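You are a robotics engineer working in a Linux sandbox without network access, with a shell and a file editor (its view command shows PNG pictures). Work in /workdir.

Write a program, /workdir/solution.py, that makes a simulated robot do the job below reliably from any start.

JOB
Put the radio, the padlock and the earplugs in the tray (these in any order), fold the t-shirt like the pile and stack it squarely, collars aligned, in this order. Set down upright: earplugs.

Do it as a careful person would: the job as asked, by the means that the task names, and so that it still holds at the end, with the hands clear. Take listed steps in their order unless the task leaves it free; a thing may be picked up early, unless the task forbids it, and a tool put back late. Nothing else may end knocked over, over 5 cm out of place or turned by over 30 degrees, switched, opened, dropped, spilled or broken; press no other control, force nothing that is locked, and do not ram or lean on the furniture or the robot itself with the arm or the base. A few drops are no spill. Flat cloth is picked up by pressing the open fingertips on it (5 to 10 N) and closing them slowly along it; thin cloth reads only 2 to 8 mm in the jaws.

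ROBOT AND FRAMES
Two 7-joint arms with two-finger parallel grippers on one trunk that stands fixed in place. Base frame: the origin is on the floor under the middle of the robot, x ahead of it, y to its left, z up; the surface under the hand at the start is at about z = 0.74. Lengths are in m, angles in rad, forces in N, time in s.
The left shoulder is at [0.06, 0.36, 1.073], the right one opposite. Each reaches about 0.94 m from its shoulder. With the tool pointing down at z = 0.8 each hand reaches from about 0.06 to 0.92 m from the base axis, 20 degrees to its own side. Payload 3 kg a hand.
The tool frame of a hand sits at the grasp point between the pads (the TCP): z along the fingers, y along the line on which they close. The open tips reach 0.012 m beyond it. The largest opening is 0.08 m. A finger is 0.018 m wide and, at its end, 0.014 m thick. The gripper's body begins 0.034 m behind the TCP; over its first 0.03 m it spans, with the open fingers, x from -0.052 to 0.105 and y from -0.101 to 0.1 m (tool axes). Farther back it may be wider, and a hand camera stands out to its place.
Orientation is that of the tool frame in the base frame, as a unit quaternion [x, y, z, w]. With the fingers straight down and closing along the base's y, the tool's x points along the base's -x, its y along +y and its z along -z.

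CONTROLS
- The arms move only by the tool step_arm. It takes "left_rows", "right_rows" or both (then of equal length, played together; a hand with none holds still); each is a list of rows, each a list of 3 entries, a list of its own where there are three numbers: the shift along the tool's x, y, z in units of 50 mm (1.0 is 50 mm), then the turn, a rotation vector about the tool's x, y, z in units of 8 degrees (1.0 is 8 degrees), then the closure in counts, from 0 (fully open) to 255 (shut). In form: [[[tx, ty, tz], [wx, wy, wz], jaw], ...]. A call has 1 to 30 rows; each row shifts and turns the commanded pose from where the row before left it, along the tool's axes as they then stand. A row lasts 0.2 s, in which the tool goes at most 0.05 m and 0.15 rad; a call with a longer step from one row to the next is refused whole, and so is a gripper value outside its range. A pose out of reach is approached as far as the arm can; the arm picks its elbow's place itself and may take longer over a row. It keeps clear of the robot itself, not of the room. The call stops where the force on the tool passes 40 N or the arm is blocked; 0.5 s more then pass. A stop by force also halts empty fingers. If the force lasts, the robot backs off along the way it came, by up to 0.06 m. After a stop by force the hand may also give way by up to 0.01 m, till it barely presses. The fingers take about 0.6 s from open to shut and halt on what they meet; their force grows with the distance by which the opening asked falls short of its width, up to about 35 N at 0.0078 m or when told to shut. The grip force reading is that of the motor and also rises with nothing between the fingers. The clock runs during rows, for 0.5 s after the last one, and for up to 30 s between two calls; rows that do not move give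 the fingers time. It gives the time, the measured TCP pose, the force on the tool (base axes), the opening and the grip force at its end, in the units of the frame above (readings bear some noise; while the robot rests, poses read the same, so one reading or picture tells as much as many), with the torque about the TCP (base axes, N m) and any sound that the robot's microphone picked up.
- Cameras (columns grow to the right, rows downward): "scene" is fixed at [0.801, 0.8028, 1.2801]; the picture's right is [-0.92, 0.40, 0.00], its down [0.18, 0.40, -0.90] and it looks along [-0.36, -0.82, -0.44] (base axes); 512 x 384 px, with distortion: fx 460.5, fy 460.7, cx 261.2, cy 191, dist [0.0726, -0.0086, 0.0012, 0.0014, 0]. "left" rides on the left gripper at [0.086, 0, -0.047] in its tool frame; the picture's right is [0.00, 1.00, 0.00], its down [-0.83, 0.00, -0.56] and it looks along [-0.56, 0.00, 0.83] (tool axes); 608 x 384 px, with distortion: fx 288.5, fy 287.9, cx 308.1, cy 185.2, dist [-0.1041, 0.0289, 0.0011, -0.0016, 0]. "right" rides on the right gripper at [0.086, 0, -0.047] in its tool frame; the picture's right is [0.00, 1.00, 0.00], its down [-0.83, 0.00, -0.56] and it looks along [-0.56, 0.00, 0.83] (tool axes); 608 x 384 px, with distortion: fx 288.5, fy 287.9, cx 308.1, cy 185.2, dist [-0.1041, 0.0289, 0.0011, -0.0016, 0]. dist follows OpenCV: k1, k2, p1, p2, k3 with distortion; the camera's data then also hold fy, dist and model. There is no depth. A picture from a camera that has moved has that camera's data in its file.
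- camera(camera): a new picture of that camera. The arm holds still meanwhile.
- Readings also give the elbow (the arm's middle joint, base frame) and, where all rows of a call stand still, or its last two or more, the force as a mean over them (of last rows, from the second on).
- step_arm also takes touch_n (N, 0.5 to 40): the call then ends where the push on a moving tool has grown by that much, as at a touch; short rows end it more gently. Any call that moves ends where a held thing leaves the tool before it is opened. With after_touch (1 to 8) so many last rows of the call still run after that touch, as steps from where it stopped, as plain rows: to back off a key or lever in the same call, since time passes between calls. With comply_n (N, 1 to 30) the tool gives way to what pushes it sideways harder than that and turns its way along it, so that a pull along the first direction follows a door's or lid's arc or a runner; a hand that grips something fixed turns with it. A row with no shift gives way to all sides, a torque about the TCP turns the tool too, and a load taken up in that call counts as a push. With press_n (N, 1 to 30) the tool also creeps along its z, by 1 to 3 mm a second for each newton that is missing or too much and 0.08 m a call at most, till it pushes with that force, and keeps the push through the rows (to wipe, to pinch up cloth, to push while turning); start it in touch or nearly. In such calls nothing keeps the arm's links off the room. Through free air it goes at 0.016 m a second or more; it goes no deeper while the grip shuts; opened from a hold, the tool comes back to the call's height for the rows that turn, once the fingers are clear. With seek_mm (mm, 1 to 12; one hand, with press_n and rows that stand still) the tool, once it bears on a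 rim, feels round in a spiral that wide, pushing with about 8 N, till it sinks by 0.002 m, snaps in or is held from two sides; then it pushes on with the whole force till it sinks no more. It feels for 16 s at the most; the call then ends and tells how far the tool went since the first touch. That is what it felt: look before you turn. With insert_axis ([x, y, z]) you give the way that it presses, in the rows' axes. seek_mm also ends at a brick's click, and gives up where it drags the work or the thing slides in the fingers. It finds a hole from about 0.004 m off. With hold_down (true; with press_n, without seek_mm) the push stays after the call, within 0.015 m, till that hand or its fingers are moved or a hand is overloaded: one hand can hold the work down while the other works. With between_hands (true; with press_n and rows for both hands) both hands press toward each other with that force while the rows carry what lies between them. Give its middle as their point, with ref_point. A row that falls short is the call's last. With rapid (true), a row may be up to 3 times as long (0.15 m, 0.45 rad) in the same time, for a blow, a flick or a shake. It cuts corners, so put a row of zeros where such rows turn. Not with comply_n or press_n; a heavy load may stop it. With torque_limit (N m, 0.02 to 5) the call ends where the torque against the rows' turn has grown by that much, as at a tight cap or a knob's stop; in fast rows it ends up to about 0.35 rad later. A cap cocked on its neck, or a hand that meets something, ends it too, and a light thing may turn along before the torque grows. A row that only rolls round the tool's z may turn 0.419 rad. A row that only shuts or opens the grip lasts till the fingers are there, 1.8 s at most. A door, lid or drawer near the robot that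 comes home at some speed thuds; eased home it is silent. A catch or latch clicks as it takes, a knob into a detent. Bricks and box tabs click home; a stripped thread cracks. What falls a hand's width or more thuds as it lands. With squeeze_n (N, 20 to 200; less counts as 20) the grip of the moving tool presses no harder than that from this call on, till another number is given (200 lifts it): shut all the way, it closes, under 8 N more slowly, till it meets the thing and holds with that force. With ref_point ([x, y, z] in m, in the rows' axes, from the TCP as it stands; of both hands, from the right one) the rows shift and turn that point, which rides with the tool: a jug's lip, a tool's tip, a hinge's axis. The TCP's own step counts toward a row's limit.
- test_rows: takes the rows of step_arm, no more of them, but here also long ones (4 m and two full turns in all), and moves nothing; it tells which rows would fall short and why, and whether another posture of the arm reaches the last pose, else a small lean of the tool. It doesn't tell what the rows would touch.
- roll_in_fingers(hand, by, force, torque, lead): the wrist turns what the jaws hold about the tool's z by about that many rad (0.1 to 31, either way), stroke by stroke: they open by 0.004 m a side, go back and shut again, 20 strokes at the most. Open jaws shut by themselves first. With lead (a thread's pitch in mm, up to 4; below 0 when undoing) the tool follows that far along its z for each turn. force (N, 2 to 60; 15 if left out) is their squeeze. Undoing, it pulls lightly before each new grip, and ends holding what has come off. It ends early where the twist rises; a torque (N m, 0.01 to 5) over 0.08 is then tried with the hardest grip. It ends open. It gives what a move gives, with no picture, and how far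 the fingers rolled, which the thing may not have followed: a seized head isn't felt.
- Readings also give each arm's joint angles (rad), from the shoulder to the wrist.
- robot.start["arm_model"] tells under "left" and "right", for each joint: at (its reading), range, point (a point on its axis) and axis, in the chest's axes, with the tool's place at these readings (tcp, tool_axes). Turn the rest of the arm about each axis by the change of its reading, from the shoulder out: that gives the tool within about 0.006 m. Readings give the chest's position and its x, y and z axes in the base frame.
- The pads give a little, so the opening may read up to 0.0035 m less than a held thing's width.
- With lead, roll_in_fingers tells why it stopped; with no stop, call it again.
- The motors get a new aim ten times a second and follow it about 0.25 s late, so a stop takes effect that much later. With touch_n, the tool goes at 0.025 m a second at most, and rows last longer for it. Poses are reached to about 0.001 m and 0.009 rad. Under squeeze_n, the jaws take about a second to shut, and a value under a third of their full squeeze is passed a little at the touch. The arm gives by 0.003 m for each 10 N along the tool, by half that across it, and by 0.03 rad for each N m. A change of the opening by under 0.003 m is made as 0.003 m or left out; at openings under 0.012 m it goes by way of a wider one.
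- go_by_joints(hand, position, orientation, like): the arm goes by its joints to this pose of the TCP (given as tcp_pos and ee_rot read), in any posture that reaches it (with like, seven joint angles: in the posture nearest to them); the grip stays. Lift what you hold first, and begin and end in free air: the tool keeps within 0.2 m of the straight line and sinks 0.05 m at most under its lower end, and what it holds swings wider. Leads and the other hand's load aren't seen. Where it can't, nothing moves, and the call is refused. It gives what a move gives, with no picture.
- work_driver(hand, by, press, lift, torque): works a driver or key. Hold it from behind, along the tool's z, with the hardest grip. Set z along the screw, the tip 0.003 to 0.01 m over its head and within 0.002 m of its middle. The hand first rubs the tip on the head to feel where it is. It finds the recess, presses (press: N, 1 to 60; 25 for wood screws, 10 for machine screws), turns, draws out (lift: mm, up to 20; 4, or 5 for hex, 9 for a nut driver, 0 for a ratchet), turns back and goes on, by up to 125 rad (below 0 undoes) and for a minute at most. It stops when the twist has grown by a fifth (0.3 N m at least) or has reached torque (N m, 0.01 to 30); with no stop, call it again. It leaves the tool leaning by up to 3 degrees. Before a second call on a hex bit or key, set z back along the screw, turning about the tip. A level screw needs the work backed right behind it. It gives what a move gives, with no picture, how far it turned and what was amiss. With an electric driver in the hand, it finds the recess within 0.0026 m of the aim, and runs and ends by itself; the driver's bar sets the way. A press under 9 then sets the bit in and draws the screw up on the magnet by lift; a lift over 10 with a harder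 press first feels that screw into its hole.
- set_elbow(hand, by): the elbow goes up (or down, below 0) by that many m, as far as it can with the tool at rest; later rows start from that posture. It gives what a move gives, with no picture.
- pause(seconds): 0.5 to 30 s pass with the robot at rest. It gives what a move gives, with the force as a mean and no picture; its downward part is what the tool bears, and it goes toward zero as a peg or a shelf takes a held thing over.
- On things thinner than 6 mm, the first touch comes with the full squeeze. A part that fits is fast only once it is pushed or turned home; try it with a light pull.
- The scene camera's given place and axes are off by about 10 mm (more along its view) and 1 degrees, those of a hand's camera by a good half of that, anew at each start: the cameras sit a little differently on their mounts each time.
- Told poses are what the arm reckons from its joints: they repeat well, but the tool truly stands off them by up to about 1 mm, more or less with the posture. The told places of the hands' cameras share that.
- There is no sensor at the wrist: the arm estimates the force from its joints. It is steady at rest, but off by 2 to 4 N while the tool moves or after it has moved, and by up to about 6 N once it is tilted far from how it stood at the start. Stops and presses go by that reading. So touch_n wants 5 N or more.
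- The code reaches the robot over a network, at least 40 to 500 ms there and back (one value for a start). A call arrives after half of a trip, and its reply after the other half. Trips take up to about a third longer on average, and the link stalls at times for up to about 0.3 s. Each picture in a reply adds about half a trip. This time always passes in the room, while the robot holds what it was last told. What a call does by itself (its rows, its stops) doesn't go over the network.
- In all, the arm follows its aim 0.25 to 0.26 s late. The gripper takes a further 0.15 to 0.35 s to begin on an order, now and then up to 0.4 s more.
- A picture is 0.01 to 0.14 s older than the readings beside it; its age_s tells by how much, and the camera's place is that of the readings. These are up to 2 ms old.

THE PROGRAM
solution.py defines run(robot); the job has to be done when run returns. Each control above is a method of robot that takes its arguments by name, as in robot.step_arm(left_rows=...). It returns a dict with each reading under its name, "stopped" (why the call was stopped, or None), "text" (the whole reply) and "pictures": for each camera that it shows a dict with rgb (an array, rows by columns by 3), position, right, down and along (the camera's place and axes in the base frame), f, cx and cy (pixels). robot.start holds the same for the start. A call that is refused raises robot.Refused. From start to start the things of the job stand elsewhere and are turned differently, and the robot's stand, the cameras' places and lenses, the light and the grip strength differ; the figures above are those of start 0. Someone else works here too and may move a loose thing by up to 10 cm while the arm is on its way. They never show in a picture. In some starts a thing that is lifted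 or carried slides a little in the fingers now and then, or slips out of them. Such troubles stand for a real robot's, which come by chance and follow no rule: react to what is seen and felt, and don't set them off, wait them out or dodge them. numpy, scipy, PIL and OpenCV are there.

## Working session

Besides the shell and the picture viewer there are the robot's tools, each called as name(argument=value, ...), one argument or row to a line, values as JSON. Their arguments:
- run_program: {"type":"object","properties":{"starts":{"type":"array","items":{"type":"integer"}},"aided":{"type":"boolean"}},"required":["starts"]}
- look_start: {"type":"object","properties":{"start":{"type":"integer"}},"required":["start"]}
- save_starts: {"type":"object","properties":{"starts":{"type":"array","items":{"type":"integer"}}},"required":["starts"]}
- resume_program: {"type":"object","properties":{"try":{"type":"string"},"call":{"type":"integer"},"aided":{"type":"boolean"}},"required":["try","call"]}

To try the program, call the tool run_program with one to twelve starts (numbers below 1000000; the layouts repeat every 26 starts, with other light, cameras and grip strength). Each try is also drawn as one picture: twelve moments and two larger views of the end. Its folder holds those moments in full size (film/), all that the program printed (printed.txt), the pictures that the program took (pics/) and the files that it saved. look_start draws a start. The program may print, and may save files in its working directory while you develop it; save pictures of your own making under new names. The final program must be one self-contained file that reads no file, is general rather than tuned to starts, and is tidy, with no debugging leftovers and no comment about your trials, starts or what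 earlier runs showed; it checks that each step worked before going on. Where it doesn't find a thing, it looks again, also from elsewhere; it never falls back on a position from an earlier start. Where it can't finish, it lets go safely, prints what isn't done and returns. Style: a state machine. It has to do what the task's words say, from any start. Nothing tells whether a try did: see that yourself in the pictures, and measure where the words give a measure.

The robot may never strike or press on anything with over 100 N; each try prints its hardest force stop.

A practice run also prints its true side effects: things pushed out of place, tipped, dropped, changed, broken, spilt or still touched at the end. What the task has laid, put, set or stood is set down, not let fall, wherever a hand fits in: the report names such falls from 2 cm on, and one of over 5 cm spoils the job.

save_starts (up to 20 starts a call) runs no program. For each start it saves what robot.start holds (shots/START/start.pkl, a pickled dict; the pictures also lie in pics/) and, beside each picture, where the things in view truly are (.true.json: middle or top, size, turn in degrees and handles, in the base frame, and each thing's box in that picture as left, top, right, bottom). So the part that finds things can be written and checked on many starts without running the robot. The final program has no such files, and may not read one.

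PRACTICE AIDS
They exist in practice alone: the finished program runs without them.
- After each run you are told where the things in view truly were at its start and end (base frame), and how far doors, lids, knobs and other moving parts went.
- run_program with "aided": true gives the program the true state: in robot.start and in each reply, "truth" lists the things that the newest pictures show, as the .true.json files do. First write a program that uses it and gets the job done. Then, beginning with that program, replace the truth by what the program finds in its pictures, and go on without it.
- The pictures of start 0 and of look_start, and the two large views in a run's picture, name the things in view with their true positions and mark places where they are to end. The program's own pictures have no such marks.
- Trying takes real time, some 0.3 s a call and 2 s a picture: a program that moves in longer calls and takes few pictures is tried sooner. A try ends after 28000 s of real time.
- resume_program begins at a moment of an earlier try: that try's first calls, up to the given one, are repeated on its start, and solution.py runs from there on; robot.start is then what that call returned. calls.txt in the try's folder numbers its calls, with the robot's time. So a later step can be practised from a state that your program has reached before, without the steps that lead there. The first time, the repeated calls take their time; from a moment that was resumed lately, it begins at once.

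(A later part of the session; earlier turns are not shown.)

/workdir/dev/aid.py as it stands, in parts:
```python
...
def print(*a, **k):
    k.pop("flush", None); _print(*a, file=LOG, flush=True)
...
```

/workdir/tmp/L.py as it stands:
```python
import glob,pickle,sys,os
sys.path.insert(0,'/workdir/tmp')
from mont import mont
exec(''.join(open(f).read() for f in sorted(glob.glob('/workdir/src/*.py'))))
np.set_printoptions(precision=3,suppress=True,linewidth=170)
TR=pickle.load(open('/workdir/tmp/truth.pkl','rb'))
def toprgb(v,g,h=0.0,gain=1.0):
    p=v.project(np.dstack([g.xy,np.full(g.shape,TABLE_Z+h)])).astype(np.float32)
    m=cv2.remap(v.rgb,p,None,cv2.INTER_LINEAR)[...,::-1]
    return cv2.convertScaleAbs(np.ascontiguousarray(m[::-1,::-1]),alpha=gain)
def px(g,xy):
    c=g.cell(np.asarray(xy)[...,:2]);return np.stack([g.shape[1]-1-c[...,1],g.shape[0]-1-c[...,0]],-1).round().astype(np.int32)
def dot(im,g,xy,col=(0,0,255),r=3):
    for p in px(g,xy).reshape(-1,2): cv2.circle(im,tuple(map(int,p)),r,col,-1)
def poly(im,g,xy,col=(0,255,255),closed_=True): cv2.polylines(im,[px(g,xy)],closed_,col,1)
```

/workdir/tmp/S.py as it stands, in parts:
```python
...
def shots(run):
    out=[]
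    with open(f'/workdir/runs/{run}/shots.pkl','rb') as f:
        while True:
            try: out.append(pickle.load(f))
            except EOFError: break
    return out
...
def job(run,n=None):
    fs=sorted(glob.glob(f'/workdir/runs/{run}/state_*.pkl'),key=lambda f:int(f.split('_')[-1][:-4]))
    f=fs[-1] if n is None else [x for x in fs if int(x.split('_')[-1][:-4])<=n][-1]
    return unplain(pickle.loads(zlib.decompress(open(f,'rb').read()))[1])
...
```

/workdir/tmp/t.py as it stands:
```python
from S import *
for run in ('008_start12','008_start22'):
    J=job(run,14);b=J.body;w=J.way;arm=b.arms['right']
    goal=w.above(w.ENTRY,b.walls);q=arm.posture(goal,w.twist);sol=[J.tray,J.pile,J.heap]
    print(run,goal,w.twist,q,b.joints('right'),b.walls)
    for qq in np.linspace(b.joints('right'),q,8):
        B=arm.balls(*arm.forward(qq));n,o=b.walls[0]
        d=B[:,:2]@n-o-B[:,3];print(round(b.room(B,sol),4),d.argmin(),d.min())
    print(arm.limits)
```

```bash
cd /workdir; head -50 runs/064_start117/log.txt; cat tmp/S.py; cat dev/dbg.py; cat dev/t.py; ls runs/064_start117 runs/064_start117/film
```

```text
STATE survey after #0 cpu 0.7
  #0 look left shot 0
  #0 look right shot 1
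  #1 [2.1|3] go_b n= {'hand': 'left'} l:[0.42 0.16 1.32] g79.9 F[ 1.  0. -1.] r:[ 0.456 -0.245  1.001] g79.9 F[-0.  0.  0.] 
  #2 look left shot 2
  #3 [5.2|8] go_b n= {'hand': 'right'} l:[0.42 0.16 1.32] g79.9 F[ 1. -1.  0.] r:[ 0.42 -0.25  1.32] g79.9 F[-1.  2. -0.] 
  #4 look right shot 3
  #5 [8.8|13] go_b n= {'hand': 'left'} l:[0.58 0.25 1.14] g79.9 F[-1.  1.  1.] r:[ 0.42 -0.25  1.32] g79.9 F[-0.  1. -0.] 
  #6 look left shot 4
  #7 [13.1|19] go_b n= {'hand': 'left'} l:[0.5  0.3  1.16] g79.9 F[ 0. -2. -0.] r:[ 0.42 -0.25  1.32] g79.9 F[-1.  0.  0.] 
  #8 look left shot 5
  #9 [16.4|25] go_b n= {'hand': 'left'} l:[0.42 0.44 1.16] g79.9 F[ 1.  1. -1.] r:[ 0.42 -0.25  1.32] g79.9 F[-0.  1. -0.] 
  #10 look left shot 6
  #11 [19.3|30] go_b n= {'hand': 'right'} l:[0.42  0.439 1.16 ] g79.9 F[-2.  0. -1.] r:[ 0.54 -0.2   1.14] g79.9 F[-1.  1.  1.] 
  #12 look right shot 7
  #13 [23.1|35] go_b n= {'hand': 'right'} l:[0.42  0.439 1.16 ] g79.9 F[-0.  1.  0.] r:[ 0.5  -0.2   1.16] g79.9 F[-1.  2. -0.] 
  #14 look right shot 8
STATE choose_item after #14 cpu 11.7
STATE pick_item after #14 cpu 11.9
  #15 [35.9|84] go_b n= {'hand': 'right'} l:[0.42 0.44 1.16] g79.9 F[ 1. -0.  0.] r:[ 0.452 -0.319  0.92 ] g79.9 F[-2.  1. -0.] 
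  #16 [37.5|86] step n=2  r:[ 0.452 -0.318  0.86 ] g72.0 F[-0.  1. -1.] 
  #17 look right shot 9
  #18 [39.4|89] step n=3  r:[ 0.453 -0.318  0.792] g72.0 F[-0.  1. -1.] 
  #19 [41.5|92] step n=4 {'touch_n': 8} r:[ 0.453 -0.317  0.756] g72.0 F[-1. -0.  0.] 
  #20 [43.4|95] step n=1  r:[ 0.453 -0.317  0.756] g49.9 F[-0.  0.  0.] 
STATE place_item after #20 cpu 12.1
  #21 [44.6|98] step n=2  r:[ 0.453 -0.319  0.807] g49.9 F[-1.  0. -2.] 
  #22 [47.1|104] step n=9  r:[ 0.731 -0.378  0.809] g49.9 F[-2.  1. -2.] 
  #23 look right shot 10
  #24 [49.6|109] step n=6 {'touch_n': 6} r:[ 0.73  -0.379  0.784] g49.9 F[-0. -0. -2.] stopped in row 4 (right hand): the force on the tool changed by as muc
STATE aim_item after #24 cpu 12.2
  #25 [51.6|113] step n=6  r:[ 0.73  -0.378  0.96 ] g49.9 F[-1. -0. -2.] 
  #26 look right shot 11
STATE place_item after #26 cpu 12.4
  #27 [53.9|119] step n=5  r:[ 0.731 -0.378  0.807] g49.9 F[-1.  0. -2.] 
  #28 [54.8|121] step n=1  r:[ 0.733 -0.38   0.807] g49.9 F[ 1.  0. -1.] 
  #29 look right shot 12
  #30 [57.3|126] step n=6 {'touch_n': 6} r:[ 0.733 -0.381  0.784] g49.9 F[-1.  0. -3.] stopped in row 4 (right hand): the force on the tool changed by as muc
STATE aim_item after #30 cpu 12.5
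  #31 [59.3|130] step n=6  r:[ 0.734 -0.38   0.96 ] g49.9 F[-1.  0. -2.] 
  #32 look right shot 13
STATE place_item after #32 cpu 12.6
  #33 [61.7|136] step n=5  r:[ 0.734 -0.381  0.806] g49.9 F[-1.  0. -3.] 
  #34 [62.6|137] step n=1  r:[ 0.734 -0.38   0.807] g49.9 F[-1.  1. -3.] 
  #35 look right shot 14
  #36 [65.1|142] step n=6 {'touch_n': 6} r:[ 0.734 -0.38   0.784] g49.9 F[-1.  1. -2.] stopped in row 4 (right hand): the force on the tool changed by as muc
STATE aim_item after #36 cpu 12.7
  #37 [67.0|147] step n=6  r:[ 0.734 -0.38   0.96 ] g49.9 F[-1.  2. -3.] 
  #38 look right shot 15
STATE place_item after #38 cpu 12.9
from L import *
import zlib
def shots(run):
    out=[]
    with open(f'/workdir/runs/{run}/shots.pkl','rb') as f:
        while True:
            try: out.append(pickle.load(f))
            except EOFError: break
    return out
def rgb(s): return cv2.imdecode(s['png'],cv2.IMREAD_COLOR)
def view(s):
    v=View(dict(s['pic'],rgb=rgb(s)),s['hand'],s['gap'])
    v.mount(s['mount']); v.clear=np.unpackbits(s['clear'])[:v.clear.size].reshape(v.clear.shape)>0
    return v
def unplain(o):
    if isinstance(o, Counter): return o
    if isinstance(o, dict):
        if "__kind__" in o: return [k for k in ITEMS if k.name == o["__kind__"]][0]
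        d = {k: unplain(v) for k, v in o.items() if k != "__class__"}
        if "__class__" in o:
            if o["__class__"] not in globals(): return None
            x = object.__new__(globals()[o["__class__"]]); x.__dict__.update(d); return x
        return d
    if isinstance(o, (list, tuple)): return type(o)(unplain(v) for v in o)
    return o
def job(run,n=None):
    fs=sorted(glob.glob(f'/workdir/runs/{run}/state_*.pkl'),key=lambda f:int(f.split('_')[-1][:-4]))
    f=fs[-1] if n is None else [x for x in fs if int(x.split('_')[-1][:-4])<=n][-1]
    return unplain(pickle.loads(zlib.decompress(open(f,'rb').read()))[1])
if __name__=='__main__':
    # S.py out cols scale run:idx,idx ...
    ims=[];labs=[]
    for a in sys.argv[4:]:
        r,i=a.split(':');S=shots(r)
        if i[0].isalpha(): i=','.join(str(k) for k,x in enumerate(S) if x['state'] in i.split(',') or x['state']+'/'+x['hand'][0] in i.split(',')) or '9999'
        idx=range(*[int(x) if x else len(S) for x in i.split('..')]) if '..' in i else map(int,i.split(','))
        for k in idx:
            if k<len(S): ims.append(rgb(S[k])[...,::-1].copy());labs.append(f"{r[4:]} {k} #{S[k]['n']} {S[k]['state']} {S[k]['hand'][0]}")
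    mont(ims,sys.argv[1],int(sys.argv[2]),float(sys.argv[3]),labs)
def marked(x,scale=1.0,gain=1.6):
    im=cv2.convertScaleAbs(rgb(x)[...,::-1].copy(),alpha=gain);im=cv2.resize(im,None,fx=scale,fy=scale,interpolation=cv2.INTER_CUBIC)
    if x['hand']!='scene':
        t=x['truth']['blue t-shirt'];v=view(x)
        for p,n in zip(v.project(np.array(t['own_corners']+[t['neck']]))*scale,('H1','H2','B','A','N')):
            cv2.circle(im,tuple(map(int,p)),3,(0,0,255),-1);cv2.putText(im,n,(int(p[0])+4,int(p[1])),0,0.5,(0,255,255),1)
    return im


# ======================================================= development only
import pickle, os, traceback
LOG = open("log.txt", "w")
T0 = time.time()
SHOTS = []
np.set_printoptions(precision=3, suppress=True, linewidth=200)
def log(*a):
    print(*a, file=LOG, flush=True)
class Spy:
    def __init__(s, r, n=0):
        s.r = r; s.start = r.start; s.Refused = r.Refused; s.n = n; s.truth = {}; s.state = ""
    def __getattr__(s, name):
        f = getattr(s.r, name)
        def call(**k):
            s.n += 1
            res = f(**k)
            for t in res.get("truth") or []: s.truth[t["name"] + (" low" if t["name"].startswith("folded") and t["centre"][2] < 0.76 else "")] = t
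            if name != "camera":
                rows = [v for kk, v in k.items() if kk.endswith("_rows")]
                opts = {kk: v for kk, v in k.items() if not kk.endswith("_rows") and kk not in ("position", "like", "orientation")}
                log(f"  #{s.n} [{res['clock']:.1f}|{time.time()-T0:.0f}] {name[:4]} n={len(rows[0]) if rows else ''} {opts or ''}", *[
                    f"{h[0]}:{np.round(res[h+'_tcp_pos'],3)} g{res[h+'_finger_gap']*1000:.1f} F{np.round(res[h+'_contact_force'],0)}" for h in HANDS if h + "_rows" in k or not rows],
                    (res["stopped"] or "")[:70])
            return res
        return call
_view = Body.view
def view_(s, picture, hand):
    v = _view(s, picture, hand)
    ok, png = cv2.imencode(".png", v.rgb)
    pic = {k: x for k, x in picture.items() if k != "rgb"}
    SHOTS.append(dict(state=s.robot.state, n=s.robot.n, hand=hand, pic=pic, png=png, gap=s.gap(hand), clear=np.packbits(v.clear), mount=s.mounts[hand], truth=dict(s.robot.truth)))
    with open("shots.pkl", "ab") as f: pickle.dump(SHOTS[-1], f)
    log(f"  #{s.robot.n} look {hand} shot {len(SHOTS)-1}")
    return v
Body.view = view_
def plain(o):
    if isinstance(o, Counter): return o
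    if isinstance(o, dict): return {k: plain(v) for k, v in o.items() if k not in ("robot", "pictures")}
    if isinstance(o, (list, tuple)): return type(o)(plain(v) for v in o)
    if type(o).__name__ == "Kind": return {"__kind__": o.name}
    if type(o).__name__ == "View": return None
    if hasattr(o, "__dict__") and type(o).__name__ in globals(): return {"__class__": type(o).__name__, **plain(o.__dict__)}
    return o
def unplain(o):
    if isinstance(o, Counter): return o
    if isinstance(o, dict):
        if "__kind__" in o: return [k for k in ITEMS if k.name == o["__kind__"]][0]
        d = {k: unplain(v) for k, v in o.items() if k != "__class__"}
        if "__class__" in o:
            if o["__class__"] not in globals(): return None
            x = object.__new__(globals()[o["__class__"]]); x.__dict__.update(d); return x
        return d
    if isinstance(o, (list, tuple)): return type(o)(unplain(v) for v in o)
    return o
_step = Job.step
def step_(s, state):
    spy = s.body.robot
    spy.state = state
    log(f"STATE {state} after #{spy.n} cpu {time.process_time():.1f}")
    import zlib
    with open(f"state_{spy.n}.pkl", "wb") as f: f.write(zlib.compress(pickle.dumps((state, plain(s))), 1))
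    if state in STOP_AT: return "finish"
    return _step(s, state)
Job.step = step_
_rec = Job.recover
def rec_(s, state, trouble):
    log("TROUBLE", state, trouble, "line", traceback.extract_tb(trouble.__traceback__)[1].lineno)
    return _rec(s, state, trouble)
Job.recover = rec_
STOP_AT = ()
RESUME = None
BENCH = {}
def run(robot):
    global RESUME
    if BENCH and robot.start["clock"] > 0:
        RESUME = BENCH[min(BENCH, key=lambda c: abs(c - robot.start["clock"]))]
    if RESUME and "arm_model" not in robot.start or RESUME and robot.start["clock"] > 0:
        import zlib
        path, n, first = RESUME[:3]
        state, data = pickle.loads(zlib.decompress(open(f"/workdir/runs/{path}/state_{n}.pkl", "rb").read()))
        job = unplain(data); job.cloth = ClothMoves(job.body); job.body.robot = Spy(robot, RESUME[3] if len(RESUME) > 3 else n)
        if len(RESUME) > 3:
            job.body.reply = robot.start; job.body.jaws = {h: 255 if job.body.gap(h) < 0.01 else job.body.counts(job.body.gap(h)) for h in HANDS}
        job.run(first or state)
    else:
        Job(Spy(robot)).run()

def T(s, tag=""):
    t = s.body.robot.truth.get("blue t-shirt")
    if t and s.table and "own_corners" in t:
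        K = np.array(t["own_corners"] + [t["neck"]])
        log("   SHIRT", tag, np.c_[K[:, :2], K[:, 2] - TABLE_Z].round(3).tolist(), "open", t["lies_open"], "top", t["top_z"], "c", t["centre"][:2], "PILE", [(x["centre"][:2], x["yaw"]) for k, x in sorted(s.body.robot.truth.items()) if k.startswith("folded")])
_step2 = Job.step
def step2_(s, state):
    nxt = _step2(s, state)
    B = lambda b: (b.centre.round(3), (2 * b.half).round(3), round(b.angle, 3)) if isinstance(b, Solid) else b
    if state in ("read_shirt", "line_up", "check_stack", "return_pile"):
        try:
            T(s, "-> " + nxt)
            log("   area", s.shirt and round(s.shirt.area, 4), "sheet", B(s.sheet), "packet", B(s.packet), "pile", B(s.pile), "goal", B(getattr(s, "goal", None)), s.stacked)
        except Exception as e: log("dbg", repr(e))
    if time.time() - T0 > CAP and nxt not in ("stack", "check_stack", "return_pile") or time.time() - T0 > CAP + 450: return "finish"
    return nxt
Job.step = step2_
CAP = 3300
Job.margin = 0.02; Job.home = Job.goal = Job.tail = None; Job.shakes = 0; Job.laid_out = Job.ending = Job.halved = False
SLIPS = {}; CARRIES = Counter()
_carry = ClothMoves.carry
def carry_(s, paths, **o):
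    spy = s.body.robot
    CARRIES[spy.state] += 1
    for (x, y), (state, nth, hand) in SLIPS.items():
        if np.linalg.norm(np.array(HOME0[0]) - (x, y)) < 0.03 and (spy.state, CARRIES[spy.state]) == (state, nth):
            log("FORCED SLIP", hand)
            s.body.jaws[hand] = 150
            s.body.move(paths, **o)
            s.body.grip({hand: 0.0})
            raise Trouble("the cloth left the fingers")
    return _carry(s, paths, **o)
ClothMoves.carry = carry_
HOME0 = []
_survey = Job.survey
def survey_(s):
    r = _survey(s); HOME0[:] = [s.pile.centre]; return r
Job.survey = survey_
Job.barred = []
runs/064_start117:
calls.txt
film
film.png
log.txt
pics
printed.txt
shots.pkl
solution.py
state_0.pkl
state_14.pkl
state_20.pkl
state_24.pkl
state_26.pkl
state_30.pkl
state_32.pkl
state_36.pkl
state_38.pkl
state_42.pkl
state_44.pkl
state_48.pkl
state_50.pkl
state_54.pkl
state_56.pkl
state_60.pkl
state_62.pkl
state_66.pkl
state_68.pkl
state_72.pkl
state_74.pkl
state_78.pkl
state_80.pkl
state_84.pkl

runs/064_start117/film:
00_0s.png
01_13s.png
02_36s.png
03_47s.png
04_59s.png
05_70s.png
06_77s.png
07_89s.png
08_99s.png
09_110s.png
10_126s.png
11_136s.png
```

```bash
cd /workdir; cat src/b_view.py
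```

```text
# ---------------------------------------------------------------- pictures

class Grid:
    """A top view of a patch of table: rows run along x, columns along y."""

    def __init__(self, low, high, step):
        self.low, self.step = np.array(low, float), step
        xs, ys = (np.arange(low[i], high[i], step) for i in (0, 1))
        self.xy = np.stack(np.meshgrid(xs, ys, indexing="ij"), -1)
        self.shape = self.xy.shape[:2]

    @classmethod
    def around(cls, centre, half, step):
        return cls(np.asarray(centre) - half, np.asarray(centre) + half, step)

    def cell(self, xy):
        return (np.asarray(xy) - self.low) / self.step

    def read(self, field, xy, outside=0.0):
        cells = np.moveaxis(self.cell(xy).reshape(-1, 2), -1, 0)
        values = ndimage.map_coordinates(field.astype(np.float32, copy=False), cells, order=1, cval=outside)
        return values.reshape(np.shape(xy)[:-1])

    def area(self, mask):
        return float(mask.sum()) * self.step ** 2

    def fill(self, polygon):
        mask = np.zeros(self.shape, np.uint8)
        cv2.fillPoly(mask, [np.round(self.cell(polygon)[:, ::-1] * 16).astype(np.int32)], 1, shift=4)
        return mask > 0

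    def outline(self, mask):
        """The outer contour of a blob, anticlockwise, as table coordinates."""
        found, _ = cv2.findContours(mask.astype(np.uint8), cv2.RETR_EXTERNAL, cv2.CHAIN_APPROX_NONE)
        points = self.low + max(found, key=len)[:, 0, ::-1] * self.step
        return points if cv2.contourArea(points.astype(np.float32), True) > 0 else points[::-1]

    def depth(self, mask):
        """Signed distance to the mask's border, positive inside."""
        inside = cv2.distanceTransform(mask.astype(np.uint8), cv2.DIST_L2, 5)
        outside = cv2.distanceTransform((~mask).astype(np.uint8), cv2.DIST_L2, 5)
        return np.clip(np.where(mask, inside - 0.5, 0.5 - outside) * self.step, -2, 2).astype(np.float32)


class View:
    """A hand camera's picture with its lens model and its colours relative to the table's green."""

    def __init__(self, picture, hand, gap=0.08, green=None):
        self.hand = hand
        self.rgb = np.ascontiguousarray(picture["rgb"])
        u, _, vt = np.linalg.svd(np.array([picture[k] for k in ("right", "down", "along")], float).T)
        self.told = np.array(picture["position"], float), u @ vt
        self.mount(np.zeros(6))
        self.lens = np.array([[picture["f"], 0, picture["cx"]],
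                              [0, picture.get("fy", picture["f"]), picture["cy"]], [0, 0, 1.0]])
        self.dist = np.array(picture.get("dist", np.zeros(5)), float)
        self.clear = ~self.fingers(gap)
        self.colour = self.log_colour(self.rgb)
        self.green = self.table_colour(green)

    def mount(self, error):
        """Apply the shift and turn by which the camera sits off its told place."""
        self.position = self.told[0] + self.told[1] @ error[:3]
        self.axes = self.told[1] @ turn(error[3:])

    def fingers(self, gap):
        mask = np.zeros(self.rgb.shape[:2], np.uint8)
        mount = np.array([[0, -0.827, -0.562], [1, 0, 0], [0, -0.562, 0.827]])
        for side in (-1, 1):
            corners = [(x, side * (gap / 2 + y), z) for x in (-0.017, 0.017)
                       for y, z in ((-0.007, 0.018), (0.022, 0.018), (-0.007, -0.015), (0.02, -0.04), (0.047, -0.04))]
            rays = (np.array(corners) - (0.086, 0, -0.047)) @ mount
            cv2.fillConvexPoly(mask, cv2.convexHull(self.pixels(rays).astype(np.int32)), 1)
        return mask > 0

    @staticmethod
    def log_colour(rgb):
        """Red over green, blue over green and brightness, all as logarithms."""
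        log = np.log(cv2.GaussianBlur(rgb.astype(np.float32), (0, 0), 0.8) + 4)
        return np.stack([log[..., 0] - log[..., 1], log[..., 2] - log[..., 1], log.mean(-1)], -1)

    def hide(self, points):
        """Mark what lies behind the body that these points span as not seen."""
        pixels = self.project(points)
        pixels = pixels[pixels[:, 0] != -1000].astype(np.int32)
        if len(pixels) > 2:
            self.clear &= cv2.fillConvexPoly(np.zeros(self.clear.shape, np.uint8), cv2.convexHull(pixels), 1) == 0

    def hide_ball(self, centre, radius):
        sight = unit(centre - self.position)
        side = unit(np.cross(sight, self.axes[:, 1]))
        self.hide([centre + radius * turn(a * sight) @ side for a in np.arange(12) * math.pi / 6])

    def table_colour(self, fallback):
        red, blue = self.colour[..., 0], self.colour[..., 1]
        guess = self.clear & (red < -0.06) & (red > -0.4) & (blue < -0.06) & (blue > -0.45)
        if guess.sum() < 4000:
            return np.array([-0.16, -0.18, 4.5]) if fallback is None else fallback
        return np.median(self.colour[guess], 0)

    def pixels(self, rays):
        depth = np.maximum(rays[..., 2], 1e-3)
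        x, y = rays[..., 0] / depth, rays[..., 1] / depth
        r2 = np.minimum(x * x + y * y, 3.0)
        k1, k2, p1, p2, k3 = self.dist
        gain = 1 + r2 * (k1 + r2 * (k2 + r2 * k3))
        u = x * gain + 2 * p1 * x * y + p2 * (r2 + 2 * x * x)
        v = y * gain + p1 * (r2 + 2 * y * y) + 2 * p2 * x * y
        return np.stack([u * self.lens[0, 0] + self.lens[0, 2], v * self.lens[1, 1] + self.lens[1, 2]], -1)

    def project(self, points):
        rays = (np.asarray(points, float) - self.position) @ self.axes
        pixels = self.pixels(rays)
        pixels[rays[..., 2] < 0.4 * np.linalg.norm(rays, axis=-1)] = -1000
        return pixels

    def top(self, grid, height=0.0, within=True):
        """The picture as seen from above, as if everything lay at one height."""
        return Top(self, grid, height, within)


class Top:
    """A view laid onto a grid, with masks of the colours that matter."""

    def __init__(self, view, grid, height, within):
        self.view, self.grid, self.height = view, grid, height
        points = np.dstack([grid.xy, np.full(grid.shape, TABLE_Z + height)])
        pixels = view.project(points).astype(np.float32)
        self.seen = (cv2.remap(view.clear.astype(np.float32), pixels, None, cv2.INTER_LINEAR) > 0.99) & within
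        colour = cv2.remap(view.colour, pixels, None, cv2.INTER_LINEAR) - view.green.astype(np.float32)
        self.redness, self.blueness, self.light = np.moveaxis(colour, -1, 0)

    @property
    def table(self):
        return self.seen & (np.abs(self.redness) < 0.085) & (np.abs(self.blueness) < 0.11)

    @property
    def blue(self):
        return self.seen & (self.blueness - self.redness > 0.27) & (self.blueness > 0.25)

    @property
    def orange(self):
        return self.seen & (self.redness > 0.55) & (self.blueness < -0.2)

    @property
    def red(self):
        return self.seen & (self.redness > 0.48) & (self.blueness > -0.05)

    @property
    def yellow(self):
        return self.seen & (self.redness > 0.17) & (self.redness < 0.55) & (self.blueness < -0.3)

    @property
    def grey(self):
        return (self.seen & (self.blueness > 0.1) & (self.redness > 0.04) & (self.redness < 0.4)
                & (self.blueness - self.redness < 0.22))


def radio_mask(top):
    """Dull grey blobs, made whole across the display, which is as green as the table."""
    step, coloured = top.grid.step, grown(top.blue | top.yellow | top.seen & (top.redness > 0.45), 2)
    plain = opened(closed(top.seen & (top.blueness > 0.1) & ~coloured, 0.002 / step), 0.006 / step)
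    mask = np.zeros_like(plain)
    for part in blobs(closed(plain, 0.019 / step) & ~coloured, 0.001 / step ** 2):
        if np.median(top.light[part]) < 0.15 and top.grey[part].mean() > 0.4:
            mask |= hull(part) if top.grid.area(part) < 0.009 else part
    return mask


def padlock_mask(top):
    """Red with what it encloses; in the tray, whose glow reddens other things, only strong red counts."""
    red = top.red & ((top.redness > 0.75) | ~grown(opened(top.orange, 2), 0.02 / top.grid.step))
    return filled(closed(red, 0.013 / top.grid.step))


def earplugs_mask(top):
    return filled(closed(top.yellow, 0.004 / top.grid.step))


def tray_mask(top):
    return filled(closed(top.orange, 0.004 / top.grid.step))


def table_pattern(top):
    """The faint mottling of the bare table, and where it can be seen."""
    bare = shrunk(closed(top.table, 1), 5)
    weight = bare.astype(np.float32)

    def mean(sigma):
        return cv2.GaussianBlur(top.light * weight, (0, 0), sigma) / (cv2.GaussianBlur(weight, (0, 0), sigma) + 1e-4)

    fine = mean(1.0) - 2 * mean(5.0) + mean(7.0)
    return np.clip(fine, -0.015, 0.015) * weight, bare


def calibrate(views, grid):
    """Find how each hand's camera sits off its told place, by matching the table's mottling between views."""
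    patterns = [table_pattern(v.top(grid)) for v in views]
    size, slack, matches = 32, 9, []
    for (i, (first, first_ok)), (j, (second, second_ok)) in itertools.combinations(enumerate(patterns), 2):
        both = first_ok & second_ok
        for r in range(slack, grid.shape[0] - size - slack, size // 2):
            for c in range(slack, grid.shape[1] - size - slack, size // 2):
                if both[r:r + size, c:c + size].mean() < 0.7:
                    continue
                score = cv2.matchTemplate(second[r - slack:r + size + slack, c - slack:c + size + slack],
                                          first[r:r + size, c:c + size], cv2.TM_CCOEFF_NORMED)
                a, b = np.unravel_index(score.argmax(), score.shape)
                if score[a, b] < 0.4 or not (0 < a < 2 * slack and 0 < b < 2 * slack):
                    continue
                peak = [(lo - hi) / (2 * (lo + hi - 2 * score[a, b]) - 1e-9)
                        for lo, hi in ((score[a - 1, b], score[a + 1, b]), (score[a, b - 1], score[a, b + 1]))]
                here = grid.xy[r, c] + (size - 1) / 2 * grid.step
                matches.append((i, j, *here, *(here + (np.array([a, b]) - slack + peak) * grid.step), score[a, b]))
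    if len(matches) < 12:
        return {h: np.zeros(6) for h in HANDS}
    matches = np.array(matches)
    pairs = matches[:, :2].astype(int)
    spots = np.dstack([matches[:, 2:6].reshape(-1, 2, 2), np.full(pairs.shape, TABLE_Z)])
    origins, frames = np.array([v.position for v in views]), np.array([v.axes for v in views])
    rays = np.einsum("nka,nkab->nkb", spots - origins[pairs], frames[pairs])
    spread = np.tile([0.004] * 3 + [0.008] * 3, 2)

    def misfit(x):
        error = dict(zip(HANDS, (x * spread).reshape(2, 6)))
        origin = np.array([v.told[0] + v.told[1] @ error[v.hand][:3] for v in views])[pairs]
        way = np.einsum("nkab,nkb->nka", np.array([v.told[1] @ turn(error[v.hand][3:]) for v in views])[pairs], rays)
        hits = origin[..., :2] + way[..., :2] * ((TABLE_Z - origin[..., 2]) / way[..., 2])[..., None]
        gap = (hits[:, 0] - hits[:, 1]) / 0.0015
        return np.r_[(gap * matches[:, 6:] / (1 + (gap ** 2).sum(1, keepdims=True)) ** 0.3).ravel(), 0.7 * x]

    x = least_squares(misfit, np.zeros(12), loss="soft_l1").x
    return dict(zip(HANDS, (x * spread).reshape(2, 6)))
```

```bash
cd /workdir; export PYTHONPATH=$PYTHONPATH:tmp; python3 tmp/S.py tmp/a.png 3 0.9 064_start117:3,8,9,10,11,30; python3 tmp/S.py tmp/b.png 3 0.9 064_start110:0,2,4,5,6,7,10,11,16; python3 - <<'E'
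from S import *
S=shots('064_start117')
for k in (9,10,11,30):
    print(k,[(n,t['centre'],t.get('size'),t.get('yaw')) for n,t in S[k]['truth'].items() if 'tray' in n or 'radio' in n])
for n in (14,24,26,84):
    j=job('064_start117',n); print(n,j.tray.centre,j.tray.half*2,np.degrees(j.tray.angle), j.way and (j.way.goal.centre,np.degrees(j.way.goal.angle), j.way.grasp))
E
```

```text
Traceback (most recent call last):
  File "<stdin>", line 4, in <module>
KeyError: 'centre'
```

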